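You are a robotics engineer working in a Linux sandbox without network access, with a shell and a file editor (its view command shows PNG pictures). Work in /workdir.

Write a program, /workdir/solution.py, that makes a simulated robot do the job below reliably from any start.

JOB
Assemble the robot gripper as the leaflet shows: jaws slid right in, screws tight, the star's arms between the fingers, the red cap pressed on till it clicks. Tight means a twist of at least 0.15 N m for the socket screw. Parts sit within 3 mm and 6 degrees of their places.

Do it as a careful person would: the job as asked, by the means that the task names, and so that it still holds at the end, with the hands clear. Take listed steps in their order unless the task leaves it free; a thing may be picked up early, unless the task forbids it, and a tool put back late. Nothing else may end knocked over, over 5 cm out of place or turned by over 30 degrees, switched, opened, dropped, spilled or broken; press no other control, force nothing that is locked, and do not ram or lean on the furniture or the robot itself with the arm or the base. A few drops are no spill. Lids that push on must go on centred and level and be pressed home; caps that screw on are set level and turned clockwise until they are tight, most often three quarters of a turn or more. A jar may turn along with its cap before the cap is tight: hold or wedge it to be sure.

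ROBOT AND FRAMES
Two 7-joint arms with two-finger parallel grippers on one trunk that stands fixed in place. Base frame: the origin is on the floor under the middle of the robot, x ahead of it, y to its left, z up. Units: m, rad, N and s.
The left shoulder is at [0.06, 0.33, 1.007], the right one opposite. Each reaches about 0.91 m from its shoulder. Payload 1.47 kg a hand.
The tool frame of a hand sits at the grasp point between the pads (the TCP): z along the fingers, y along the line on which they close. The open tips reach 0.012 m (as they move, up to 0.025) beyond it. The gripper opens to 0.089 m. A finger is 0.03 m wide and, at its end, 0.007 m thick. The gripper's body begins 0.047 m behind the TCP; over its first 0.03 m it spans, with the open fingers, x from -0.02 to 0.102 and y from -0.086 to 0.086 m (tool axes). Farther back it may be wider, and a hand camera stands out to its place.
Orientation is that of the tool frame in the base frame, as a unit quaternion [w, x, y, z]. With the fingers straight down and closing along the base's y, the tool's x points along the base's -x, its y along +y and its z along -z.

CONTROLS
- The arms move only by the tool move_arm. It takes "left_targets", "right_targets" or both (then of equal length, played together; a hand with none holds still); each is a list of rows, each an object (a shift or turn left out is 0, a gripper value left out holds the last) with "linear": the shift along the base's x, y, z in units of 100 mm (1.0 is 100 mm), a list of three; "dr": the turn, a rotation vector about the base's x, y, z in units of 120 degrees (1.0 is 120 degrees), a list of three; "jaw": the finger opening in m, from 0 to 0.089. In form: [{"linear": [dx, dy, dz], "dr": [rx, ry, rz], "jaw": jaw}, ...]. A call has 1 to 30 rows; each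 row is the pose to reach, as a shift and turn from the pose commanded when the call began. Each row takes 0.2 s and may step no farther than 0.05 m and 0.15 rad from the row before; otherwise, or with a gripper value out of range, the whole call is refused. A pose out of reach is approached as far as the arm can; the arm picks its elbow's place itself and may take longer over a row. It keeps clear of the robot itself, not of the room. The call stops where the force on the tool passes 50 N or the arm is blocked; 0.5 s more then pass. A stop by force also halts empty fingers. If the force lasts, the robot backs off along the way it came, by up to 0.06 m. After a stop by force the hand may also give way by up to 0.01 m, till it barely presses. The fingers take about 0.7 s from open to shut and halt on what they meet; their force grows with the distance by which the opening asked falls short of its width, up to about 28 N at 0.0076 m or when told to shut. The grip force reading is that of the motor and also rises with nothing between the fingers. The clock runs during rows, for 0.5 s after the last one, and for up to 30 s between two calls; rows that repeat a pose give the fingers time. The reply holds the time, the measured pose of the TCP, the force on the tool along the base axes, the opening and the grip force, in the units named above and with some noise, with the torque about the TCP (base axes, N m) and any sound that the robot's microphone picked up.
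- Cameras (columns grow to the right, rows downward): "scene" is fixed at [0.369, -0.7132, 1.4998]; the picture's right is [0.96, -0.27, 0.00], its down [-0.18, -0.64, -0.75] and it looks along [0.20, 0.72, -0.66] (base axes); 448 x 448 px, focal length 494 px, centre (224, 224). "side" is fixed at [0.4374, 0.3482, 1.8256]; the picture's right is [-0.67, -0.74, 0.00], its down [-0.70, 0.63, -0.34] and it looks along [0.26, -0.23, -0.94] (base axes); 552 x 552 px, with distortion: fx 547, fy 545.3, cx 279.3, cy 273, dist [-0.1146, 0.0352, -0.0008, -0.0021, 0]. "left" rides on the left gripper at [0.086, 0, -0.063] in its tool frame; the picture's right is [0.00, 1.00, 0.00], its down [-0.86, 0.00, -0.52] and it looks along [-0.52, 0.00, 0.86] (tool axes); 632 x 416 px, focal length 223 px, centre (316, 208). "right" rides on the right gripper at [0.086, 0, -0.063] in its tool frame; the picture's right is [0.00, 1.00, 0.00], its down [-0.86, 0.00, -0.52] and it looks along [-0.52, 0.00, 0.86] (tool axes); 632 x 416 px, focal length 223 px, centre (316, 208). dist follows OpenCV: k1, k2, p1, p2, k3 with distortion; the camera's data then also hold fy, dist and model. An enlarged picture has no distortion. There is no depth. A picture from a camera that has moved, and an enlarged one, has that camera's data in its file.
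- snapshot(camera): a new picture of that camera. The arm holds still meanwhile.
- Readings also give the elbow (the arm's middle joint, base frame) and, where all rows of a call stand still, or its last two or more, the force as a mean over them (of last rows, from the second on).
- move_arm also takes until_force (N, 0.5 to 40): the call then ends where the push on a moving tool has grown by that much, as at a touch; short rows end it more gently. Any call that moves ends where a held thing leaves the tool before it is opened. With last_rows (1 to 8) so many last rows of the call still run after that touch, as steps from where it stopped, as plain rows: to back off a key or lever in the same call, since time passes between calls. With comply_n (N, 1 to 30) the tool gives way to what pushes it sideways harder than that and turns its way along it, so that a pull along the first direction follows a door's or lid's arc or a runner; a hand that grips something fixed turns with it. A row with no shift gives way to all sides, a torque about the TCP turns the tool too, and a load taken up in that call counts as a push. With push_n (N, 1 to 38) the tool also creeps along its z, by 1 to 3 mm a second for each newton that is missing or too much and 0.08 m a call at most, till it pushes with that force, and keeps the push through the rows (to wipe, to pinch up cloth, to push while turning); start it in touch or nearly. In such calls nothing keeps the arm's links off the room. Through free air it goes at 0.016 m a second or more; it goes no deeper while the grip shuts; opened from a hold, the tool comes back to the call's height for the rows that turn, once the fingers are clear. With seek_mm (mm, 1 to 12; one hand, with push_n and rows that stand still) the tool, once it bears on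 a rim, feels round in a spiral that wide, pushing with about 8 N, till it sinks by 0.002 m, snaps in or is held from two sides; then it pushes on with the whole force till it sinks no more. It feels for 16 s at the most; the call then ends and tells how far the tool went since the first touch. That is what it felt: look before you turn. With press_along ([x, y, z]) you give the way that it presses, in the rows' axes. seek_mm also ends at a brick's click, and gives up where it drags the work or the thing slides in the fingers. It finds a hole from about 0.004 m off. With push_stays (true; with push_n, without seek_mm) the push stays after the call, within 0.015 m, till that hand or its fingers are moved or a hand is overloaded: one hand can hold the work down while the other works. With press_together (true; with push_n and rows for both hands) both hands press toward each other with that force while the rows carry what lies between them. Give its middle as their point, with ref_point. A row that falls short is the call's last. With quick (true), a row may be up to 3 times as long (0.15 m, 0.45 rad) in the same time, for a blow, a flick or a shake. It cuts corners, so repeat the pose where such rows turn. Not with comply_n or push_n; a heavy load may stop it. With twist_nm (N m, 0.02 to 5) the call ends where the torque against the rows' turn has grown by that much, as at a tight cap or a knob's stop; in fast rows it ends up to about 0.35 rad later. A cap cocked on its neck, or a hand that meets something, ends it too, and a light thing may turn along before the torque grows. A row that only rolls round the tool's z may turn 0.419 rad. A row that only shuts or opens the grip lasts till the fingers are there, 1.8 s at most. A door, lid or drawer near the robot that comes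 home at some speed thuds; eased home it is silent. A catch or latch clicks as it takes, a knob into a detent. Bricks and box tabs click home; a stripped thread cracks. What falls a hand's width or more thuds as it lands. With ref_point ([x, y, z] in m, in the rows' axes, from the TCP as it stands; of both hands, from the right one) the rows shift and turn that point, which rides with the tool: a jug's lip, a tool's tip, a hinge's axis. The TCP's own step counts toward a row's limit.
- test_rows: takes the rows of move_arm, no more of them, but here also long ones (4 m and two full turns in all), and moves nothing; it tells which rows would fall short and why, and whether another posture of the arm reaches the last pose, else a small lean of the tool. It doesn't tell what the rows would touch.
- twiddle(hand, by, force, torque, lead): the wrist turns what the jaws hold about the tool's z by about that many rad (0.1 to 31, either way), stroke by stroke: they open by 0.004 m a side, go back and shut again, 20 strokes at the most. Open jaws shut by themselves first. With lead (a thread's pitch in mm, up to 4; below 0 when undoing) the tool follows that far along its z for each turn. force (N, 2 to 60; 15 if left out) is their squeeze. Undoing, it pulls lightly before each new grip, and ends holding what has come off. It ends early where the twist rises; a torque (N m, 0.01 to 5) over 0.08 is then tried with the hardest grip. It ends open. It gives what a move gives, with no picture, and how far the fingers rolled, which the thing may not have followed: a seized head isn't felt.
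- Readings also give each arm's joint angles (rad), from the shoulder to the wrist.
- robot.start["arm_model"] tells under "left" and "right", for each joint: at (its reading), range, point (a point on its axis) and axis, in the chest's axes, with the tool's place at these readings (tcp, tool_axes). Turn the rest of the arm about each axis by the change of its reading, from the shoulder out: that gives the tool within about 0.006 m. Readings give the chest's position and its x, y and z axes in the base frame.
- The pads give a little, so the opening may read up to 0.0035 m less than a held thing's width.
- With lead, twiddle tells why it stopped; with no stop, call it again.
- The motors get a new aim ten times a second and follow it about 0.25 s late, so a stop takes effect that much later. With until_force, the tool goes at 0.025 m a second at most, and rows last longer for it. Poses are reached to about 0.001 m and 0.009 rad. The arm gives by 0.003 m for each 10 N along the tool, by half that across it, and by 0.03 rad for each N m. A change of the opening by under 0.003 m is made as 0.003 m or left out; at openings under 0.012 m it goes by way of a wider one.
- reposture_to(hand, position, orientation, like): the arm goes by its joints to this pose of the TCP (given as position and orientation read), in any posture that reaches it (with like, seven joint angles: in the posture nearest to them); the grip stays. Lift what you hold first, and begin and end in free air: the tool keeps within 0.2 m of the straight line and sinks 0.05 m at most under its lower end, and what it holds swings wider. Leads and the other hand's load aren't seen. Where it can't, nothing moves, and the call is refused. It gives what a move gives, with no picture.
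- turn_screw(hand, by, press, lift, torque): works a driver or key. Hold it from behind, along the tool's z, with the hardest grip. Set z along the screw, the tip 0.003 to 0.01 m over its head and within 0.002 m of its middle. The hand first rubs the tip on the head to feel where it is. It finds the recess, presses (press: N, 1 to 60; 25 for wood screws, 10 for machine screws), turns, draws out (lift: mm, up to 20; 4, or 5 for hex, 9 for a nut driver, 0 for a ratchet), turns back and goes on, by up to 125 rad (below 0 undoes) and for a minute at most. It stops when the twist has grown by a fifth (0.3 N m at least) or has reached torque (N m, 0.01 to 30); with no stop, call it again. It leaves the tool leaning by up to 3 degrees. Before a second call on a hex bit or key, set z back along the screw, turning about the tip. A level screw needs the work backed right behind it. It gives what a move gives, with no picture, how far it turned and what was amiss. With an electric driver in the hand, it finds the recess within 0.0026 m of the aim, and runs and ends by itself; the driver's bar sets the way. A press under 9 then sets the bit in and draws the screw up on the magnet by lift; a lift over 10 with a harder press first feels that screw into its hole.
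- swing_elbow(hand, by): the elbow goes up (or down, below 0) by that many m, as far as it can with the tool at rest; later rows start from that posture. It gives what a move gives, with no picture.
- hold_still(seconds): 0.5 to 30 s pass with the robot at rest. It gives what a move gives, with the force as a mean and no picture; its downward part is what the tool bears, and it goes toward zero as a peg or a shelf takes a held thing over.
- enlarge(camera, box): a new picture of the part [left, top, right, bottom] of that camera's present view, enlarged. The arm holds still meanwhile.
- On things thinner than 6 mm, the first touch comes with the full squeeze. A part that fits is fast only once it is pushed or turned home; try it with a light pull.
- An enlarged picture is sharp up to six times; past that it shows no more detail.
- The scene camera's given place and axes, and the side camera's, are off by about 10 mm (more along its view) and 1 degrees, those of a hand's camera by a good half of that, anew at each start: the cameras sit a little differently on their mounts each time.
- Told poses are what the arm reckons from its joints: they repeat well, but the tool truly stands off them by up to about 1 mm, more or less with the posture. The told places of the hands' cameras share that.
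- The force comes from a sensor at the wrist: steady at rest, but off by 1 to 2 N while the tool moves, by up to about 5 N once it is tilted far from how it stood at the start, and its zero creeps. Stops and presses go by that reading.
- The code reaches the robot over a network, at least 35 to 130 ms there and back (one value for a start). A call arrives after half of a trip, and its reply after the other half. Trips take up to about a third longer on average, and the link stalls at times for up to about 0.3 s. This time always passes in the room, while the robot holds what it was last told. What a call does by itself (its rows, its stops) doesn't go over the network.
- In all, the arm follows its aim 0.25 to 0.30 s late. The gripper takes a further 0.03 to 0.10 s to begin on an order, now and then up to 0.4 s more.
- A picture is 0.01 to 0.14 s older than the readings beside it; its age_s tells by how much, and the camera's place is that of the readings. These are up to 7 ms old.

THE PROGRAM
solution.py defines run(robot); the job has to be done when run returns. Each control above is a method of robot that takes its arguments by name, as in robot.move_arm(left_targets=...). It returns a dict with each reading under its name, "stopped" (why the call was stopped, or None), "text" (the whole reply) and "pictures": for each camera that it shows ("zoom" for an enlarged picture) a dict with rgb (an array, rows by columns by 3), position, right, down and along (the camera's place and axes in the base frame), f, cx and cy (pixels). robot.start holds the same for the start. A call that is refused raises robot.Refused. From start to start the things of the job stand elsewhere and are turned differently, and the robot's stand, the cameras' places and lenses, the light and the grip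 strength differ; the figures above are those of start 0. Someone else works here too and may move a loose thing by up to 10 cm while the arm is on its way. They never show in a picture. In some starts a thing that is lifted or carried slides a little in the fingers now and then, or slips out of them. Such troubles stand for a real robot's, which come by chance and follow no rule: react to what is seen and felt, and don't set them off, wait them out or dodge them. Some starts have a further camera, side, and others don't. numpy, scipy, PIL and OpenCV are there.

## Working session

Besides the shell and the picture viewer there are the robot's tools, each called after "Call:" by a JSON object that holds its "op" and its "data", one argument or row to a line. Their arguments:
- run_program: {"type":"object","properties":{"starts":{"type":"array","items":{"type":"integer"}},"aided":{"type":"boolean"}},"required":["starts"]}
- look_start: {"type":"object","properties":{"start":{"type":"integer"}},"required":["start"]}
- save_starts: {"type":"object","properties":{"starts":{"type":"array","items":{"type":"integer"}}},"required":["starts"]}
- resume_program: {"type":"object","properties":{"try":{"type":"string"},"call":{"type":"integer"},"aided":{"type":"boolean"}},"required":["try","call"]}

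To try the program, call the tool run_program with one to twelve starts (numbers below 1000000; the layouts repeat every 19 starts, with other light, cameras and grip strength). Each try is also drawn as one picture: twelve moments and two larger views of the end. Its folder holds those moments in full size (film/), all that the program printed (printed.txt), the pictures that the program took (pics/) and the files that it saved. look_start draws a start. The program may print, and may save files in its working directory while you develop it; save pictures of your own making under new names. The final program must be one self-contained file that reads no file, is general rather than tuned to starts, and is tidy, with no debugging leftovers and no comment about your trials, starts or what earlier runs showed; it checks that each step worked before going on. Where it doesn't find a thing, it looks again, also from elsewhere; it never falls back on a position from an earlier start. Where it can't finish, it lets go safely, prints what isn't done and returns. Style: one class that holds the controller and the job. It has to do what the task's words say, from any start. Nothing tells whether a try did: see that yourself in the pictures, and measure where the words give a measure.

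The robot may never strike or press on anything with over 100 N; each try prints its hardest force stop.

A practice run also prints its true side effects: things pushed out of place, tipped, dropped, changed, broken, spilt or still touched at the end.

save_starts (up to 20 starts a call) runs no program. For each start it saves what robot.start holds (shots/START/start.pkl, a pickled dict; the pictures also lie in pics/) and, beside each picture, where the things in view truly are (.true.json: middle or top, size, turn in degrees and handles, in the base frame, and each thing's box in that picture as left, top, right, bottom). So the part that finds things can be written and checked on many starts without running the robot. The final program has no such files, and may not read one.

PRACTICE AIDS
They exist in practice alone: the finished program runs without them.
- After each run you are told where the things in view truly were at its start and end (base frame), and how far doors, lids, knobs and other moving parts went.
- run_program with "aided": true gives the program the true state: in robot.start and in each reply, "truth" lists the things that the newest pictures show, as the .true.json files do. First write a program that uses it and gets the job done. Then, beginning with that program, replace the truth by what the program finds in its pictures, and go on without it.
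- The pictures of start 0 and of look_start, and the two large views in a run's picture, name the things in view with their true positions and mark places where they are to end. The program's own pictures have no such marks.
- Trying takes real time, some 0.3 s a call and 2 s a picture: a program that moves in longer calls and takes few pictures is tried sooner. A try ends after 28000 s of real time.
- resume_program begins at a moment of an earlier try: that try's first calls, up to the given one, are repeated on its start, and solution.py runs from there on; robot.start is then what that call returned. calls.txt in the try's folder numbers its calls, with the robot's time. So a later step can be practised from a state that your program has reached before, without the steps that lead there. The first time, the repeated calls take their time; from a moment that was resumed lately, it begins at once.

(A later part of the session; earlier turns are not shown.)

```bash
cd /workdir && ls && wc -l src/* && cat src/a_geom.py
```

```text
base.py
cal0.pkl
dev_collect.py
fit0.pkl
pics
runs
shots
solution.py
src
start0
t1.py
t2.py
t3.py
t4.py
tools
truth0.pkl
v
  225 src/a_geom.py
  113 src/b_models.py
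  157 src/c_fit.py
  147 src/e_motion.py
  642 total
"""Assembles the three-jaw robot gripper that the leaflet shows.

Every thing on the bench has a solid model. The models' edges are fitted to the
hand cameras' pictures to calibrate the cameras, to find the parts, to measure how
a part sits in the fingers and to check it in its place. The same models keep the
hands clear when grasps are planned.
"""
import itertools
from types import SimpleNamespace as Record

import cv2
import numpy as np
from scipy import ndimage
from scipy.spatial.transform import Rotation

MM = 1e-3
DEG = np.pi / 180
UP = np.array([0.0, 0.0, 1.0])
HANDS = ("left", "right")


# ---------------------------------------------------------------- poses (4 x 4)

def pose(shift=(0, 0, 0), turn=(0, 0, 0)):
    result = np.eye(4)
    result[:3, :3] = cv2.Rodrigues(np.array(turn, float))[0]
    result[:3, 3] = shift
    return result


def mm(x=0.0, y=0.0, z=0.0, rx=0.0, ry=0.0, rz=0.0):
    """A pose from millimetres and degrees."""
    return pose(np.array([x, y, z]) * MM, np.array([rx, ry, rz]) * DEG)


def inv(frame):
    result = np.eye(4)
    result[:3, :3] = frame[:3, :3].T
    result[:3, 3] = -frame[:3, :3].T @ frame[:3, 3]
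    return result


def carry(frame, points):
    return points @ frame[:3, :3].T + frame[:3, 3]


def turn_between(start, goal):
    return Rotation.from_matrix(goal[:3, :3] @ start[:3, :3].T).as_rotvec()


def nudged(frame, shift=(0, 0, 0), turn=(0, 0, 0), pivot=None):
    """The pose shifted, and turned about a pivot (its own origin if none), in base axes."""
    pivot = frame[:3, 3] if pivot is None else pivot
    return pose(pivot + shift, turn) @ pose(-pivot) @ frame


def raised(frame, height):
    return pose(UP * height) @ frame


def norm(vectors):
    return np.linalg.norm(vectors, axis=-1)


def heading(vector):
    return np.arctan2(vector[1], vector[0])


def wrap(angle, period=2 * np.pi):
    return (angle + period / 2) % period - period / 2


def swing(start, goal):
    """The shortest turn that takes one unit vector to another."""
    axis = np.cross(start, goal)
    if norm(axis) < 1e-9:
        return np.zeros(3) if start @ goal > 0 else np.pi * np.roll(start, 1)
    return axis / norm(axis) * np.arctan2(norm(axis), start @ goal)


# ---------------------------------------------------------------- solid models

def solid(outline, span=None, at=None, holes=(), colour=None, drawn=True):
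    """An outline in mm, extruded over a span of z or, with no span, revolved as (r, z)."""
    outline = np.array(outline, float) * MM
    low, high = outline.min(0), outline.max(0)
    if span is None:
        bounds = np.array([[-high[0], -high[0], low[1]], [high[0], high[0], high[1]]])
    else:
        bounds = np.array([[*low, span[0] * MM], [*high, span[1] * MM]])
    cell = max(0.08 * MM, (high - low).max() / 600)
    corner = low - 5 * MM
    inside = np.zeros(((high + 5 * MM - corner) / cell).astype(int)[::-1], np.uint8)
    for side in (1, -1) if span is None else (1,):
        cv2.fillPoly(inside, [np.round((outline * (side, 1) - corner) / cell).astype(np.int32)], 1)
    field = (cv2.distanceTransform(1 - inside, cv2.DIST_L2, 5)
             - cv2.distanceTransform(inside, cv2.DIST_L2, 5)) * cell
    at = np.eye(4) if at is None else at
    return Record(outline=outline, round=span is None, bounds=bounds, at=at, back=inv(at), holes=holes,
                  field=field, corner=corner, cell=cell, colour=colour, drawn=drawn)


def box(x, y, z, **more):
    return solid([(x[0], y[0]), (x[1], y[0]), (x[1], y[1]), (x[0], y[1])], z, **more)


def rod(radius, low, high, **more):
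    return solid([(0, low), (radius, low), (radius, high), (0, high)], **more)


def bore(radius, low, top, chamfer, **more):
    wide = radius + chamfer
    return solid([(0, low), (radius, low), (radius, top - chamfer), (wide, top), (wide, top + 3), (0, top + 3)],
                 **more)


def arc(radius, start, end, centre=(0, 0), count=16):
    return [(centre[0] + radius * np.cos(a), centre[1] + radius * np.sin(a))
            for a in np.linspace(start, end, count) * DEG]


def solid_distance(piece, points):
    """Signed distance from points in the model's frame to one solid."""
    local = carry(piece.back, points)
    across = np.hypot(local[..., 0], local[..., 1]) if piece.round else local[..., 0]
    u = (across - piece.corner[0]) / piece.cell
    v = (local[..., 2 if piece.round else 1] - piece.corner[1]) / piece.cell
    column, row = np.clip(u, 0, piece.field.shape[1] - 1), np.clip(v, 0, piece.field.shape[0] - 1)
    result = piece.field[(row + 0.5).astype(int), (column + 0.5).astype(int)]
    result = result + np.hypot(u - column, v - row) * piece.cell
    if not piece.round:
        beyond = np.maximum(piece.bounds[0, 2] - local[..., 2], local[..., 2] - piece.bounds[1, 2])
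        result = np.where((result > 0) & (beyond > 0), np.hypot(result, beyond), np.maximum(result, beyond))
    for hole in piece.holes:
        result = np.maximum(result, -solid_distance(hole, points))
    return result


def distance(solids, points):
    return np.min([solid_distance(piece, points) for piece in solids], axis=0)


def along_line(start, end, spacing):
    count = max(1, int(round(norm(end - start) / spacing)))
    return start + np.outer((np.arange(count) + 0.5) / count, end - start)


def solid_edges(piece, spacing):
    """The edges of one solid, each as (points, tangents) in the solid's own frame."""
    if piece.round:
        for radius, z in piece.outline[piece.outline[:, 0] > 0]:
            a = np.linspace(0, 2 * np.pi, max(16, int(2 * np.pi * radius / spacing)), endpoint=False)
            yield np.c_[radius * np.cos(a), radius * np.sin(a), z + 0 * a], np.c_[-np.sin(a), np.cos(a), 0 * a]
        return
    low, high = piece.bounds[:, 2]
    for a, b in zip(piece.outline, np.roll(piece.outline, -1, 0)):
        for start, end in np.array([[(*a, low), (*b, low)], [(*a, high), (*b, high)], [(*a, low), (*a, high)]]):
            points = along_line(start, end, spacing)
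            yield points, np.tile((end - start) / norm(end - start), (len(points), 1))


def is_crease(solids, points, tangents):
    """Tells real edges from seams and buried edges by the share of matter around them."""
    first = np.cross(tangents, (0.31, 0.53, 0.79))
    first /= norm(first)[:, None]
    a = np.linspace(0, 2 * np.pi, 48, endpoint=False)[:, None, None]
    ring = points + 0.8 * MM * (first * np.cos(a) + np.cross(tangents, first) * np.sin(a))
    share = (distance(solids, ring) < 0).mean(0)
    return ((share > 0.1) & (share < 0.46)) | ((share > 0.66) & (share < 0.92))


def model(solids, colour, spacing=1.0):
    """A rigid thing: its solids, points on its edges and its surface, and its round flanks."""
    spacing *= MM
    points, tangents, flanks = [], [], []
    for piece in [each for piece in solids if piece.drawn for each in (piece, *piece.holes)]:
        for edge, tangent in solid_edges(piece, spacing):
            points.append(carry(piece.at, edge))
            tangents.append(tangent @ piece.at[:3, :3].T)
        if piece.round:
            flanks += [(piece, along_line(a, b, spacing), (b[0] - a[0]) / (b[1] - a[1]))
                       for a, b in zip(piece.outline, np.roll(piece.outline, -1, 0))
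                       if abs(b[1] - a[1]) > 1.6 * MM and a[0] + b[0] > 0]
    points, tangents = np.concatenate(points), np.concatenate(tangents)
    real = is_crease(solids, points, tangents)
    corners = np.concatenate([carry(piece.at, np.array(list(itertools.product(*piece.bounds.T))))
                              for piece in solids])
    low, high = corners.min(0), corners.max(0)
    return Record(solids=solids, colour=colour, points=points[real], tangents=tangents[real], flanks=flanks,
                  middle=(low + high) / 2, radius=norm(high - low) / 2, low=low, high=high)


def edges_from(shape, eye):
    """Points and tangents of the creases and of the round flanks' outlines, for an eye in the model's frame."""
    points, tangents = [], []
    for piece, rings, slope in shape.flanks:
        local = carry(piece.back, eye)
        cosine = (rings[0, 0] + slope * (local[2] - rings[0, 1])) / max(np.hypot(*local[:2]), 1e-6)
        for side in (1, -1) if abs(cosine) < 1 else ():
            a = heading(local) + side * np.arccos(cosine)
            points.append(carry(piece.at, np.c_[rings[:, 0] * np.cos(a), rings[:, 0] * np.sin(a), rings[:, 1]]))
            tangent = np.array([slope * np.cos(a), slope * np.sin(a), 1]) / np.hypot(slope, 1)
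            tangents.append(np.tile(piece.at[:3, :3] @ tangent, (len(rings), 1)))
    if not points:
        return shape.points, shape.tangents
    points, tangents = np.concatenate(points), np.concatenate(tangents)
    real = abs(distance(shape.solids, points)) < 0.4 * MM
    return np.r_[shape.points, points[real]], np.r_[shape.tangents, tangents[real]]


def hidden_by(shape, points, eye, margin):
    """Which points lie behind the model, grown by a margin; all in the model's frame."""
    hidden = np.zeros(len(points), bool)
    for piece in shape.solids:
        start = carry(piece.back, points)
        ray = carry(piece.back, eye) - start + 1e-12
        ends = (piece.bounds[:, None] + np.array([-margin, margin])[:, None, None] - start) / ray
        enter, leave = np.maximum(ends.min(0).max(1), 0), np.minimum(ends.max(0).min(1), 1)
        rays = np.flatnonzero((leave > enter) & ~hidden)
        if len(rays):
            steps = int(((leave - enter) * norm(ray))[rays].max() / (1.5 * MM)) + 4
            share = enter[rays, None] + np.outer((leave - enter)[rays], np.linspace(0, 1, min(steps, 60)) ** 1.5)
            samples = points[rays, None] + share[..., None] * (eye - points[rays])[:, None]
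            hidden[rays] = (solid_distance(piece, samples) < margin).any(1)
    return hidden
```

```bash
cd /workdir && cat src/b_models.py src/c_fit.py
```

```text
# ---------------------------------------------------------------- the things of the job (mm)

THIRDS = (0, 120, 240)
SIDE_ON = mm(rx=90)


def sector(half_slot, outer, flare_at, flare):
    """The land between two of the body's slots; its slot walls flare towards the rim."""
    rim, hub = np.arcsin((half_slot + flare) / outer) / DEG, np.arcsin(half_slot / 24.35) / DEG
    mirrored = carry(mm(rz=120), np.array([flare_at, -half_slot, 0]))[:2]
    return [(flare_at, half_slot), *arc(outer, rim, 120 - rim), mirrored, *arc(24.35, 120 - hub, hub, count=9)]


def rounded(half_x, half_y, radius):
    return [point for k, (x, y) in enumerate(((1, 1), (-1, 1), (-1, -1), (1, -1)))
            for point in arc(radius, 90 * k, 90 * k + 90, (x * (half_x - radius), y * (half_y - radius)), 3)]


def nosed(half_width, chamfer_x, chamfer_y):
    side = [(-23.45, half_width - chamfer_y), (-23.45 + chamfer_x, half_width), (23.45, half_width)]
    return side + [(x, -y) for x, y in side[::-1]]


def tongue(half_width, back, front, radius):
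    side = [(half_width, back), *arc(radius, 0, 90, (half_width - radius, front - radius), 4)]
    return side + [(-x, z) for x, z in side[::-1]]


def build_models():
    """Each model stands on its origin with z up, as it does in the finished gripper; x points outward."""
    star_arm = [(7, -5.9), *arc(9.3, -141, 141, (50, 0), 11), (7, 5.9)]
    return {
        "body": model([
            box((-75, 75), (-75, 75), (0, 12), drawn=False),
            rod(50, 12, 29, drawn=False),
            rod(62.4, 28, 42, drawn=False),
            solid([(24.3, 41), (62.4, 41), (62.4, 66), (24.3, 66)]),
            *[solid(sector(15.67, 62.4, 55.5, 1.7), (66, 74.9), at=mm(rz=a)) for a in THIRDS],
            *[solid(sector(10.7, 52.75, 46.2, 1.85), (74.9, 84.8), at=mm(rz=a)) for a in THIRDS],
            *[rod(6.4, 12, 18, at=mm(x, y)) for x in (-61, 61) for y in (-61, 61)],
            *[rod(6, 62, 80, at=mm(z=47, rz=a) @ mm(ry=90), drawn=False) for a in (150, 210)],
        ], "metal", 2.0),
        "sleeve": model([solid([(19.5, 0), (23.6, 0), (23.6, 23), (22.6, 24), (20.5, 24), (19.5, 23)])],
                        "bronze", 1.5),
        "piston": model([solid([(0, 0), (18.85, 0), (18.85, 22), (17.9, 23), (15, 23), (15, 43), (14, 44), (6.95, 44),
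                                (6.95, 87), (6, 88), (4.5, 88), (4.5, 109.5), (3, 111), (0, 111)])], "metal", 1.5),
        "jaw": model([
            solid(nosed(14.9, 3.9, 2.9), (0, 7.9)),
            solid(nosed(9.9, 2.9, 1.9), (7.9, 18)),
            box((-14.4, 23.45), (-9.9, 9.9), (10, 30.9), holes=[bore(5.3, 19, 30.9, 0.8, at=mm(14.5)),
                                                                bore(4.2, 19, 30.9, 0.8, at=mm(-5))]),
        ], "black", 1.5),
        "cover": model([solid([(7.9, 0), (22.5, 0), (22.5, 2.3), (12, 2.3), (12, 13.8), (11, 14.8), (7.9, 14.8)])],
                       "blue", 1.5),
        "dowel": model([solid([(0, 0), (4, 0), (5, 1), (5, 21), (4, 22), (0, 22)])], "metal", 0.8),
        "finger": model([
            box((-19.6, 20), (-11.9, 11.9), (0, 12.9), holes=[bore(4.5, -3, 12.9, 1, at=mm(-10.5))]),
            solid([(2.3, 12.9), (20, 12.9), (20, 40), (11, 61.7), (2.3, 61.7)], (-11.9, 11.9), at=SIDE_ON),
            box((0.9, 2.3), (-8.8, 8.8), (44.3, 59.7)),
        ], "metal", 1.5),
        "screw": model([solid([(0, 0), (3.3, 0), (4, 0.7), (4, 20), (6.5, 20), (6.5, 27.8), (3.6, 27.8), (3.6, 23),
                               (0, 23)])], "black", 0.8),
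        "star": model([
            solid([(4.95, 0), (10.1, 0), (10.1, 13.9), (4.95, 13.9)]),
            *[solid(star_arm, (0, 3.6), at=mm(rz=a)) for a in THIRDS],
        ], "yellow", 2.0),
        "cap": model([solid([(0, 10), (4.7, 10), (4.7, 0), (10, 0), (10, 12.8), (7, 15.8), (0, 15.8)])], "red"),
        "key": model([
            rod(3.3, 0, 83),
            solid([(0, 82.5), (4.9, 82.5), (8.5, 99), (0, 99)]),
            solid(rounded(37.3, 9.4, 3), (99, 117)),
        ], "yellow", 2.0),
        "holder": model([solid(rounded(21.9, 21.9, 3), (0, 49.3), holes=[bore(3.8, 10, 49.3, 1)]),
                         box((-8.9, 8.9), (-38, 38), (0, 3))], "white", 2.0),
        "rack": model([solid(rounded(34.9, 57.4, 4), (0, 21.6),
                             holes=[bore(radius, low, 21.6, 1, at=mm(x, y)) for y in (-40, 0, 40)
                                    for x, radius, low in ((-20, 5.5, 14), (20, 4.5, 4))]),
                       box((-8.9, 8.9), (-73.4, 73.4), (0, 3))], "white", 2.0),
        "fingertip": model([
            solid(tongue(14.6, -38.6, -1.4, 2.9), (-2.1, 0), at=SIDE_ON),
            solid(tongue(15.7, -39.8, 0, 3.7), (-7, -2.1), at=SIDE_ON),
            solid(tongue(7.9, -50, -7.1, 7.2), (-13.8, -7), at=SIDE_ON),
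            rod(6, -13.2, 13.2, at=mm(0, 10.7, -45.9, ry=90)),
            solid([(1, -43), (17, -43), (38, -60), (38, -80), (-14, -80), (-14, -62)], (-12.5, 12.5),
                  at=mm(rz=90) @ SIDE_ON, drawn=False),
        ], "black", 1.0),
    }


# ---------------------------------------------------------------- the robot's hand

CAMERA_MOUNT = mm(86, 0, -63) @ mm(ry=-31.11) @ mm(rz=90)
FINGERS_DOWN = mm(ry=180)


def tip_reach(opening):
    """How far the fingertips stand beyond the TCP: their links swing on an arc."""
    return np.sqrt(0.055 ** 2 - (opening / 2 - 0.009) ** 2) - 0.0299


def fingertip_poses(opening):
    return [mm(rz=side) @ pose((0, opening / 2, tip_reach(opening))) for side in (0, 180)]


def tool_pose(position, yaw, lean=(0, 0, 0)):
    return pose(position, lean) @ pose(turn=UP * yaw) @ FINGERS_DOWN


def lean_and_yaw(tool):
    lean = swing(-UP, tool[:3, 2])
    return lean, heading((pose(turn=-lean) @ tool @ FINGERS_DOWN)[:3, 0])


# ---------------------------------------------------------------- fitting models to pictures

def make_view(picture):
    """A picture with its told camera pose and its colour gradients."""
    told = np.eye(4)
    left, _, right = np.linalg.svd(np.array([picture["right"], picture["down"], picture["along"]]).T)
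    told[:3, :3], told[:3, 3] = left @ right, picture["position"]
    rgb = np.ascontiguousarray(picture["rgb"])
    smooth = cv2.GaussianBlur(np.sqrt(rgb.astype(np.float32) + 8), (0, 0), 0.8)
    return Record(rgb=rgb, told=told, camera=told, f=picture["f"],
                  centre=np.array([picture["cx"], picture["cy"]]) - 0.5, size=np.array(rgb.shape[1::-1]),
                  dx=cv2.Scharr(smooth, -1, 1, 0, scale=1 / 32), dy=cv2.Scharr(smooth, -1, 0, 1, scale=1 / 32),
                  screens=[])


def pixels(view, points):
    """Pixels of points given in the camera's frame."""
    return view.centre + view.f * points[..., :2] / np.maximum(points[..., 2:], 1e-3)


def in_picture(view, spots, border=3):
    return ((spots > border) & (spots < view.size - 1 - border)).all(-1)


def sample(image, spots):
    spots = spots.astype(np.float32)
    return cv2.remap(image, spots[..., 0], spots[..., 1], cv2.INTER_LINEAR, borderMode=cv2.BORDER_REPLICATE)


def screened(points, eye, screens, margin):
    """Which points (base frame) are hidden by any of the (model, pose) screens."""
    hidden = np.zeros(len(points), bool)
    rays = points - eye
    for shape, place in screens:
        middle = carry(place, shape.middle) - eye
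        share = np.clip(rays @ middle / (rays * rays).sum(1), 0, 1)
        near = np.flatnonzero((norm(rays * share[:, None] - middle) < shape.radius + 2 * MM) & ~hidden)
        if len(near):
            back = inv(place)
            hidden[near] = hidden_by(shape, carry(back, points[near]), carry(back, eye), margin)
    return hidden


def visible_edges(view, shape, place, screens=()):
    """The model's edge points and tangents that this view shows."""
    eye = carry(inv(place), view.camera[:3, 3])
    points, tangents = edges_from(shape, eye)
    shown = in_picture(view, pixels(view, carry(inv(view.camera) @ place, points)))
    points, tangents = points[shown], tangents[shown]
    shown = ~hidden_by(shape, points, eye, -0.25 * MM)
    points, tangents = points[shown], tangents[shown]
    fingers = [screen for screen in view.screens if screen[1] is not place]
    shown = ~screened(carry(place, points), view.camera[:3, 3], screens, -0.2 * MM)
    shown &= ~screened(carry(place, points), view.camera[:3, 3], fingers, 0.7 * MM)
    return points[shown], tangents[shown]


def trace_edges(view, seen_as, points, tangents, reach):
    """Searches across each projected edge point for the picture's edges, up to `reach` metres away."""
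    local = carry(seen_as, points)
    spots = pixels(view, local)
    along = pixels(view, carry(seen_as, points + tangents * MM)) - spots
    scale = view.f / local[:, 2]
    weight = np.minimum(norm(along) / (scale * MM), 1)
    along /= norm(along)[:, None] + 1e-9
    across = along[:, ::-1] * (-1, 1)
    half = int(np.clip(reach * np.median(scale), 4, 70))
    offsets = np.arange(-half, half + 1.0)
    lines = spots[:, None] + offsets[:, None] * across[:, None]
    stride = np.clip(0.3 * MM * np.median(scale), 0.5, 2.0)
    dx, dy = (np.mean([sample(image, lines + k * stride * along[:, None]) for k in (-1.5, -0.5, 0.5, 1.5)], 0)
              for image in (view.dx, view.dy))
    rise = norm(dx * across[:, None, :1] + dy * across[:, None, 1:])
    askew = norm(dx * along[:, None, :1] + dy * along[:, None, 1:])
    before, here, after = rise[:, :-2], rise[:, 1:-1], rise[:, 2:]
    where = offsets[1:-1] + np.clip(0.5 * (after - before) / (2 * here - before - after + 1e-9), -0.5, 0.5)
    floor = 0.12 + 0.25 * ndimage.maximum_filter1d(rise, 9, axis=1)[:, 1:-1]
    clean = np.maximum(here - 1.2 * askew[:, 1:-1], 0) * ((here >= before) & (here > after))
    strength = clean ** 3 / (clean ** 3 + floor ** 3)
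    best = np.argsort(-strength, axis=1)[:, :8]
    return Record(view=view, points=points, spots=spots, across=across, scale=scale, weight=weight,
                  where=np.take_along_axis(where, best, 1), strength=np.take_along_axis(strength, best, 1))


def edge_shift(trace, seen_as):
    return ((pixels(trace.view, carry(seen_as, trace.points)) - trace.spots) * trace.across).sum(1)


def edge_pull(trace, shift, blur):
    """How far (pixels) each edge point is from the picture's edges near it, and how sure that is."""
    width = np.maximum(blur * trace.scale, 0.9)[:, None]
    apart = trace.where - shift[:, None]
    pull = trace.strength * np.exp(-0.5 * (apart / width) ** 2)
    return (pull * apart).sum(1) / (pull.sum(1) + 1e-9), pull.max(1)


def fit(terms, spread, blurs):
    """Finds the numbers that lay models' edges on the pictures' edges.

    A term is (view, model, screens, places); places(numbers) gives the camera's and the model's pose.
    `spread` is how far each number is expected to be from zero, `blurs` the shrinking search widths
    in mm. Gives the numbers and, for each term, (edge points that match, edge points in view).
    """
    spread = np.array(spread, float)
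    numbers = np.zeros(len(spread))
    traces = []

    def seen_as(places, values):
        camera, place = places(values)
        return inv(camera) @ place

    for blur in np.array(blurs) * MM:
        traces = []
        for view, shape, screens, places in terms:
            view.camera, place = places(numbers)
            edges = visible_edges(view, shape, place, screens)
            traces.append(trace_edges(view, seen_as(places, numbers), *edges, 3.5 * blur)
                          if len(edges[0]) > 5 else None)
        for shrink in (1, 1, 0.85, 0.7, 0.6, 0.5):
            stiffness, drive = np.diag(spread ** -2), -numbers / spread ** 2
            for trace, (_, _, _, places) in zip(traces, terms):
                if trace is None:
                    continue
                shift = edge_shift(trace, seen_as(places, numbers))
                slope = np.array([edge_shift(trace, seen_as(places, numbers + step)) - shift
                                  for step in np.eye(len(spread)) * 1e-5]) / 1e-5
                error, sure = edge_pull(trace, shift, blur * shrink)
                noise = 3 * np.maximum(blur * shrink * trace.scale, 0.9)
                weight = trace.weight * sure / (sure + 0.3) / noise ** 2
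                stiffness += (slope * weight) @ slope.T
                drive += (slope * weight) @ error
            numbers = numbers + 1.3 * np.linalg.solve(stiffness, drive)
    matches = np.zeros((len(terms), 2))
    for k, (trace, (_, _, _, places)) in enumerate(zip(traces, terms)):
        if trace is not None:
            sure = edge_pull(trace, edge_shift(trace, seen_as(places, numbers)), 0.3 * MM)[1]
            matches[k] = trace.weight @ sure, trace.weight.sum()
    return numbers, matches


def fit_place(views, shape, place, spread, blurs, screens=(), axes=None):
    """Refines one thing's pose. `spread` is (mm, mm, mm, degrees, degrees, degrees) along and about
    the given axes (the base's, at the thing, if none). Gives the pose and the share of matching edges."""
    axes = pose(place[:3, 3]) if axes is None else axes
    rest = inv(axes) @ place
    spread = np.array(spread) * np.repeat((MM, DEG), 3)
    free = np.eye(6)[spread > 0]

    def moved(numbers):
        return axes @ pose(*(numbers @ free).reshape(2, 3)) @ rest

    terms = [(view, shape, screens, lambda numbers, camera=view.camera: (camera, moved(numbers)))
             for view in views]
    numbers, matches = fit(terms, spread[spread > 0], blurs)
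    return moved(numbers), matches[:, 0].sum() / (matches[:, 1].sum() + 5)
```

```bash
cd /workdir && cat src/e_motion.py dev_collect.py; cat tools/meas.py tools/show.py
```

```text
class GripperAssembly:
    """The controller of both arms and the job."""

    def __init__(self, robot):
        self.robot = robot
        self.models = build_models()
        self.arms = {hand: self.describe_arm(hand) for hand in HANDS}
        self.reply = None
        self.read(robot.start)

    # ------------------------------------------------------------ arms

    def describe_arm(self, hand):
        start = self.robot.start
        chain = start["arm_model"][hand]
        points, axes = np.array(chain["point"]), np.array(chain["axis"])
        forearm = points[4] - points[3]
        return Record(
            name=hand, side=1 if hand == "left" else -1, shoulder=points[0] + start["chest position"],
            upper=norm(points[3] - points[0]), fore=norm(forearm),
            crook=np.arccos(abs(forearm @ axes[4]) / norm(forearm)),
            wrist_offset=norm(np.cross(chain["tcp"] - points[5], axes[6])),
            length=abs((chain["tcp"] - points[5]) @ axes[6]),
            lens=make_view(start["pictures"][hand]), mount_error=np.eye(4), base_error=np.zeros(3),
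            bias=np.zeros(3), held=None)

    def read(self, reply):
        self.reply = reply
        for hand, arm in self.arms.items():
            w, x, y, z = reply[f"{hand}_orientation"]
            arm.told = np.array(reply[f"{hand}_position"])
            arm.tool = pose(arm.told + arm.bias, Rotation.from_quat([x, y, z, w]).as_rotvec())
            arm.force = np.array(reply[f"{hand}_ft_force"])
            arm.torque = np.array(reply[f"{hand}_torque"])
            arm.opening = reply[f"{hand}_gripper_width"]
            arm.joints = np.array(reply[f"{hand}_joint angles"])
        return reply

    @staticmethod
    def posture(arm, tools):
        """The elbow-up posture for tool poses: its spare reach, wrist bend, wrist roll and first joints."""
        along = tools[..., :3, 2]
        flange = tools[..., :3, 3] - arm.length * along - arm.shoulder
        forearm = flange / norm(flange)[..., None]
        for _ in range(4):
            outward = forearm - (forearm * along).sum(-1, keepdims=True) * along
            outward /= norm(outward)[..., None] + 1e-9
            wrist = flange - arm.wrist_offset * outward
            span = np.clip(norm(wrist), 0.1, arm.upper + arm.fore - 1e-6)
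            rise = np.arcsin(wrist[..., 2] / norm(wrist))
            lift = rise + np.arccos((arm.upper ** 2 + span ** 2 - arm.fore ** 2) / (2 * arm.upper * span))
            dip = rise - np.arccos((arm.fore ** 2 + span ** 2 - arm.upper ** 2) / (2 * arm.fore * span)) - arm.crook
            bearing = np.arctan2(wrist[..., 1], wrist[..., 0])
            forearm = np.stack([np.cos(dip) * np.cos(bearing), np.cos(dip) * np.sin(bearing), np.sin(dip)], -1)
        return Record(spare=arm.upper + arm.fore - norm(wrist), bearing=bearing, lift=lift, dip=dip,
                      bend=np.arccos(np.clip((forearm * along).sum(-1), -1, 1)),
                      roll=np.arctan2((outward * tools[..., :3, 1]).sum(-1), (outward * tools[..., :3, 0]).sum(-1)))

    def within_reach(self, arm, tool):
        """The pose, leaned outward as far as it takes to reach it."""
        outward = (tool[:3, 3] - arm.shoulder) * (1, 1, 0)
        axis = np.cross(outward / norm(outward), UP)
        for _ in range(25):
            if self.posture(arm, tool).spare > 0.008:
                break
            tool = nudged(tool, turn=axis * 2 * DEG)
        return tool

    def path(self, arm, goals, step):
        """Poses through the goals, a row apart, turning the way that keeps the wrist inside its range."""
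        start = arm.tool
        now = self.posture(arm, start)
        roll = arm.side * arm.joints[6]
        wound = now.bearing + roll + wrap(now.roll - roll)
        poses = []
        for goal in goals:
            then = self.posture(arm, goal)
            (lean, yaw), (last_lean, last_yaw) = lean_and_yaw(start), lean_and_yaw(goal)
            expected = then.bearing + then.roll - wound
            turn = expected + wrap(last_yaw - yaw - expected)
            if abs(wrap(turn)) < 0.15:
                turn = wrap(turn)
            shift = goal[:3, 3] - start[:3, 3]
            count = int(max(norm(shift) / step, np.hypot(turn, norm(last_lean - lean)) / 0.135)) + 1
            poses += [tool_pose(start[:3, 3] + share * shift, yaw + share * turn, lean + share * (last_lean - lean))
                      for share in np.arange(1, count + 1) / count]
            start, wound = goal, wound + turn
        return poses

    def play(self, arm, poses, jaw=None, **options):
        """Sends poses as rows, in as many calls as it takes. Gives why it stopped, or None."""
        origin = arm.tool
        while poses:
            rows = []
            while poses and len(rows) < 30 and (not rows or norm(turn_between(origin, poses[0])) < 2.9):
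                last, poses = poses[0], poses[1:]
                rows.append({"linear": ((last[:3, 3] - origin[:3, 3]) / 0.1).tolist(),
                             "dr": (turn_between(origin, last) / (120 * DEG)).tolist()})
            if jaw is not None:
                rows[0]["jaw"] = float(np.clip(jaw, 0, 0.089))
            self.read(self.robot.move_arm(**{f"{arm.name}_targets": rows}, **options))
            if self.reply["stopped"]:
                break
            origin = last
        return self.reply["stopped"]

    def move(self, arm, *goals, step=0.045, rest=0, **options):
        poses = self.path(arm, goals, step)
        return self.play(arm, poses + poses[-1:] * rest, **options)

    def reposture(self, arm, tool):
        """Takes the arm to a pose by its joints, with the elbow up and the shoulder facing its way."""
        aim = self.posture(arm, tool)
        like = [-arm.side * aim.bearing, 1.39 - aim.lift, 0, aim.lift - aim.dip + 0.18, 0, aim.bend,
                arm.side * aim.roll]
        x, y, z, w = Rotation.from_matrix(tool[:3, :3]).as_quat()
        self.read(self.robot.reposture_to(hand=arm.name, position=(tool[:3, 3] - arm.bias).tolist(),
                                          orientation=[w, x, y, z], like=[float(angle) for angle in like]))

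    # ------------------------------------------------------------ pictures

    def adopt(self, arm, picture):
        """A hand camera's picture with the calibration applied and the hand's own fingers as screens."""
        view = make_view(picture)
        view.tool = pose(arm.base_error) @ view.told @ inv(CAMERA_MOUNT)
        view.camera = view.tool @ CAMERA_MOUNT @ arm.mount_error
        view.opening = arm.opening
        view.screens = [(self.models["fingertip"], view.tool @ place) for place in fingertip_poses(arm.opening)]
        return view

    def look(self, arm, points=None):
        """A picture from the hand's camera, enlarged to the given points if there are any."""
        if points is None:
            picture = self.robot.snapshot(camera=arm.name)["pictures"][arm.name]
        else:
            size = arm.lens.size
            spots = np.clip(pixels(arm.lens, carry(inv(arm.tool @ CAMERA_MOUNT @ arm.mount_error), points)), 0, size)
            half = size / 2 * np.clip(((np.ptp(spots, axis=0) + 8) / size).max(), 1 / 6, 0.95)
            middle = np.clip((spots.min(0) + spots.max(0)) / 2, half, size - half)
            frame = np.round(np.r_[middle - half, middle + half]).astype(int).tolist()
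            picture = self.robot.enlarge(camera=arm.name, box=frame)["pictures"]["zoom"]
        view = self.adopt(arm, picture)
        arm.tool = view.tool
        arm.bias = view.tool[:3, 3] - arm.told
        return view

import pickle,time
np.set_printoptions(precision=3,suppress=True,linewidth=200)
def run(robot):
    j=GripperAssembly(robot); log=[]
    sc=np.array([t['centre'] for t in robot.start['truth'] if 'screw' in t['name']]).mean(0)
    B=np.array([round((sc[0]+0.085)/0.05)*0.05+0.01,round((sc[1]+0.245)/0.05)*0.05,0.74])
    def pic(arm,tag,pts=None):
        v=j.look(arm,pts); log.append(dict(hand=arm.name,tag=tag,opening=arm.opening,pic=dict(rgb=v.rgb,position=v.told[:3,3],right=v.told[:3,0],down=v.told[:3,1],along=v.told[:3,2],f=v.f,cx=v.centre[0]+.5,cy=v.centre[1]+.5),told=arm.told,joints=arm.joints))
    out=open('out.txt','w')
    def go(arm,T,**kw):
        T=j.within_reach(arm,T); s=j.move(arm,T,rest=1,**kw); p=j.posture(arm,T)
        print(arm.name,s,T[:3,3],(arm.tool[:3,3]-T[:3,3])/MM,arm.joints,np.array([p.bearing,p.bend,p.roll,p.spare]),j.reply['clock'],file=out)
    for arm in j.arms.values():
        try: j.reposture(arm,tool_pose((0.60,0.22*arm.side,1.06),np.pi)); print(arm.joints,j.reply['clock'],file=out)
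        except robot.Refused as e: print('refused',e,file=out)
        go(arm,tool_pose((0.62,0.22*arm.side,1.06),np.pi),jaw=0.03); j.move(arm,arm.tool)
        pic(arm,'lookout')
        pic(arm,'tips',carry(arm.tool,np.array([[15,25,28],[-15,-25,-22],[15,-35,-25],[15,35,-25]])*MM))
    for arm in j.arms.values(): go(arm,tool_pose((0.45,0.5*arm.side,1.05),np.pi))
    for arm in j.arms.values():
        s=arm.side
        for x,y,yaw,body in ((-0.08,0.38,0.7,0),(-0.08,0.17,0.1,0),(-0.02,0,0.1,1),(-0.01,0,1.5,1),(0,0,2.9,1),(0,0.02,4.3,1),(0.05,0.17,3.14,0),(0.06,0.38,3.3,0)):
            go(arm,tool_pose(B+(x,y*s,0.19 if body else 0.23),yaw*s))
            if not body or yaw in(0.1,2.9): pic(arm,'wide')
            if body: pic(arm,'body',B+np.array([[x,y,z] for x,y in arc(0.07,0,360) for z in (0.04,0.085)]))
        go(arm,tool_pose((0.45,0.5*arm.side,1.05),np.pi))
    pickle.dump(dict(B=B,log=log,truth=robot.start['truth']),open('log.pkl','wb'))
import sys; sys.path.insert(0,'tools')
import pickle
from show import sheet, gamma
for f in ('a_geom','b_models','c_fit'): exec(open(f'src/{f}.py').read())
np.set_printoptions(precision=4,suppress=True,linewidth=200)
M=build_models()
def overlay(view,items,g=0.7,up=1,screens=()):
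    im=cv2.resize(gamma(view.rgb,g),None,fx=up,fy=up,interpolation=cv2.INTER_CUBIC)
    for shape,place in items:
        P,_=visible_edges(view,shape,place,screens)
        for u,v in (pixels(view,carry(inv(view.camera)@place,P))+0.5)*up-0.5: cv2.circle(im,(int(u*16),int(v*16)),14,(255,0,255),-1,cv2.LINE_AA,4)
    return im
def per_edge(shape,obs,blur=0.5,minw=8):
    "obs: list of (view, place). prints offsets per edge"
    for n,piece in enumerate([e for p in shape.solids if p.drawn for e in (p,*p.holes)]):
        groups=[]
        for P,T in solid_edges(piece,0.5*MM):
            if piece.round: A=np.c_[P[:,:2]/norm(P[:,:2])[:,None],0*P[:,0]]; B=np.tile(UP,(len(P),1)); name=f'circle r={norm(P[0,:2])/MM:.2f} z={P[0,2]/MM:.2f}  (dr,dz)'
            else:
                if abs(T[0,2])>0.9: A=np.tile([1.,0,0],(len(P),1)); B=np.tile([0,1.,0],(len(P),1))
                else: A=np.cross(T,UP); A*=np.sign(A[0,np.argmax(abs(A[0]))]); B=np.tile(UP,(len(P),1))
                name=f'line mid={np.round(P.mean(0)/MM,1)} len={len(P)*.5:.0f} A={np.round(A[0],1)}'
                if len(P)<7: continue
            R=piece.at[:3,:3].T; P=carry(piece.at,P); T=T@R; ok=is_crease(shape.solids,P,T)
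            if ok.sum()>3: groups.append((name,lambda eye,v=(P[ok],T[ok],(A@R)[ok],(B@R)[ok]):v))
        for pc,rings,slope in shape.flanks:
            if pc is piece:
                def g(eye,fl=(pc,rings,slope)):
                    P,T=edges_from(Record(solids=shape.solids,flanks=[fl],points=np.zeros((0,3)),tangents=np.zeros((0,3))),eye)
                    l=carry(fl[0].back,P)*[1,1,0]; return P,T,(l/norm(l)[:,None])@fl[0].at[:3,:3].T,0*P
                groups.append((f'flank r={rings[:,0].mean()/MM:.2f} z={rings[:,1].mean()/MM:.1f}',g))
        for name,g in groups:
            tr=[]
            for view,place in obs:
                eye=carry(inv(place),view.camera[:3,3]); P,T,A,B=g(eye); S=inv(view.camera)@place
                if len(P)<3: continue
                ok=in_picture(view,pixels(view,carry(S,P)))&~hidden_by(shape,P,eye,-0.25*MM)
                if ok.sum()<3: continue
                t=trace_edges(view,S,P[ok],T[ok],4*blur*MM)
                J=np.array([((pixels(view,carry(S,P[ok]+D[ok]*MM))-t.spots)*t.across).sum(1) for D in (A,B)]); tr.append((t,J))
            if not tr: continue
            x=np.zeros(2)
            for b in np.geomspace(blur,0.15,14):
                Hh=np.eye(2)*0.5; d=-0.5*x; w0=w1=0
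                for t,J in tr:
                    e,s=edge_pull(t,x@J,b*MM); w=t.weight*s/(t.scale*MM)**2; Hh+=(J*w)@J.T; d+=(J*w)@e; w0+=t.weight@s; w1+=t.weight.sum()
                x=x+np.linalg.solve(Hh,d)
            if w0>minw: print(n,name,np.round(x,2),'sd',np.round(0.5*np.sqrt(np.diag(np.linalg.inv(Hh))),2),f'{w0:.0f}/{w1:.0f}')
import sys, pickle, numpy as np, cv2
from PIL import Image
def sheet(ims,out,cols=3,scale=1.0,labels=None):
    ims=[cv2.resize(np.ascontiguousarray(i),None,fx=scale,fy=scale,interpolation=cv2.INTER_AREA if scale<1 else cv2.INTER_CUBIC) for i in ims]
    h=max(i.shape[0] for i in ims); w=max(i.shape[1] for i in ims); rows=(len(ims)+cols-1)//cols
    M=np.zeros((h*rows,w*cols,3),np.uint8)
    for k,i in enumerate(ims):
        if labels: cv2.putText(i,str(labels[k]),(3,14),0,0.5,(255,255,0),1)
        M[(k//cols)*h:(k//cols)*h+i.shape[0],(k%cols)*w:(k%cols)*w+i.shape[1]]=i
    Image.fromarray(M).save(out)
def gamma(im,g=0.6): return (255*(im/255.)**g).astype(np.uint8)
```

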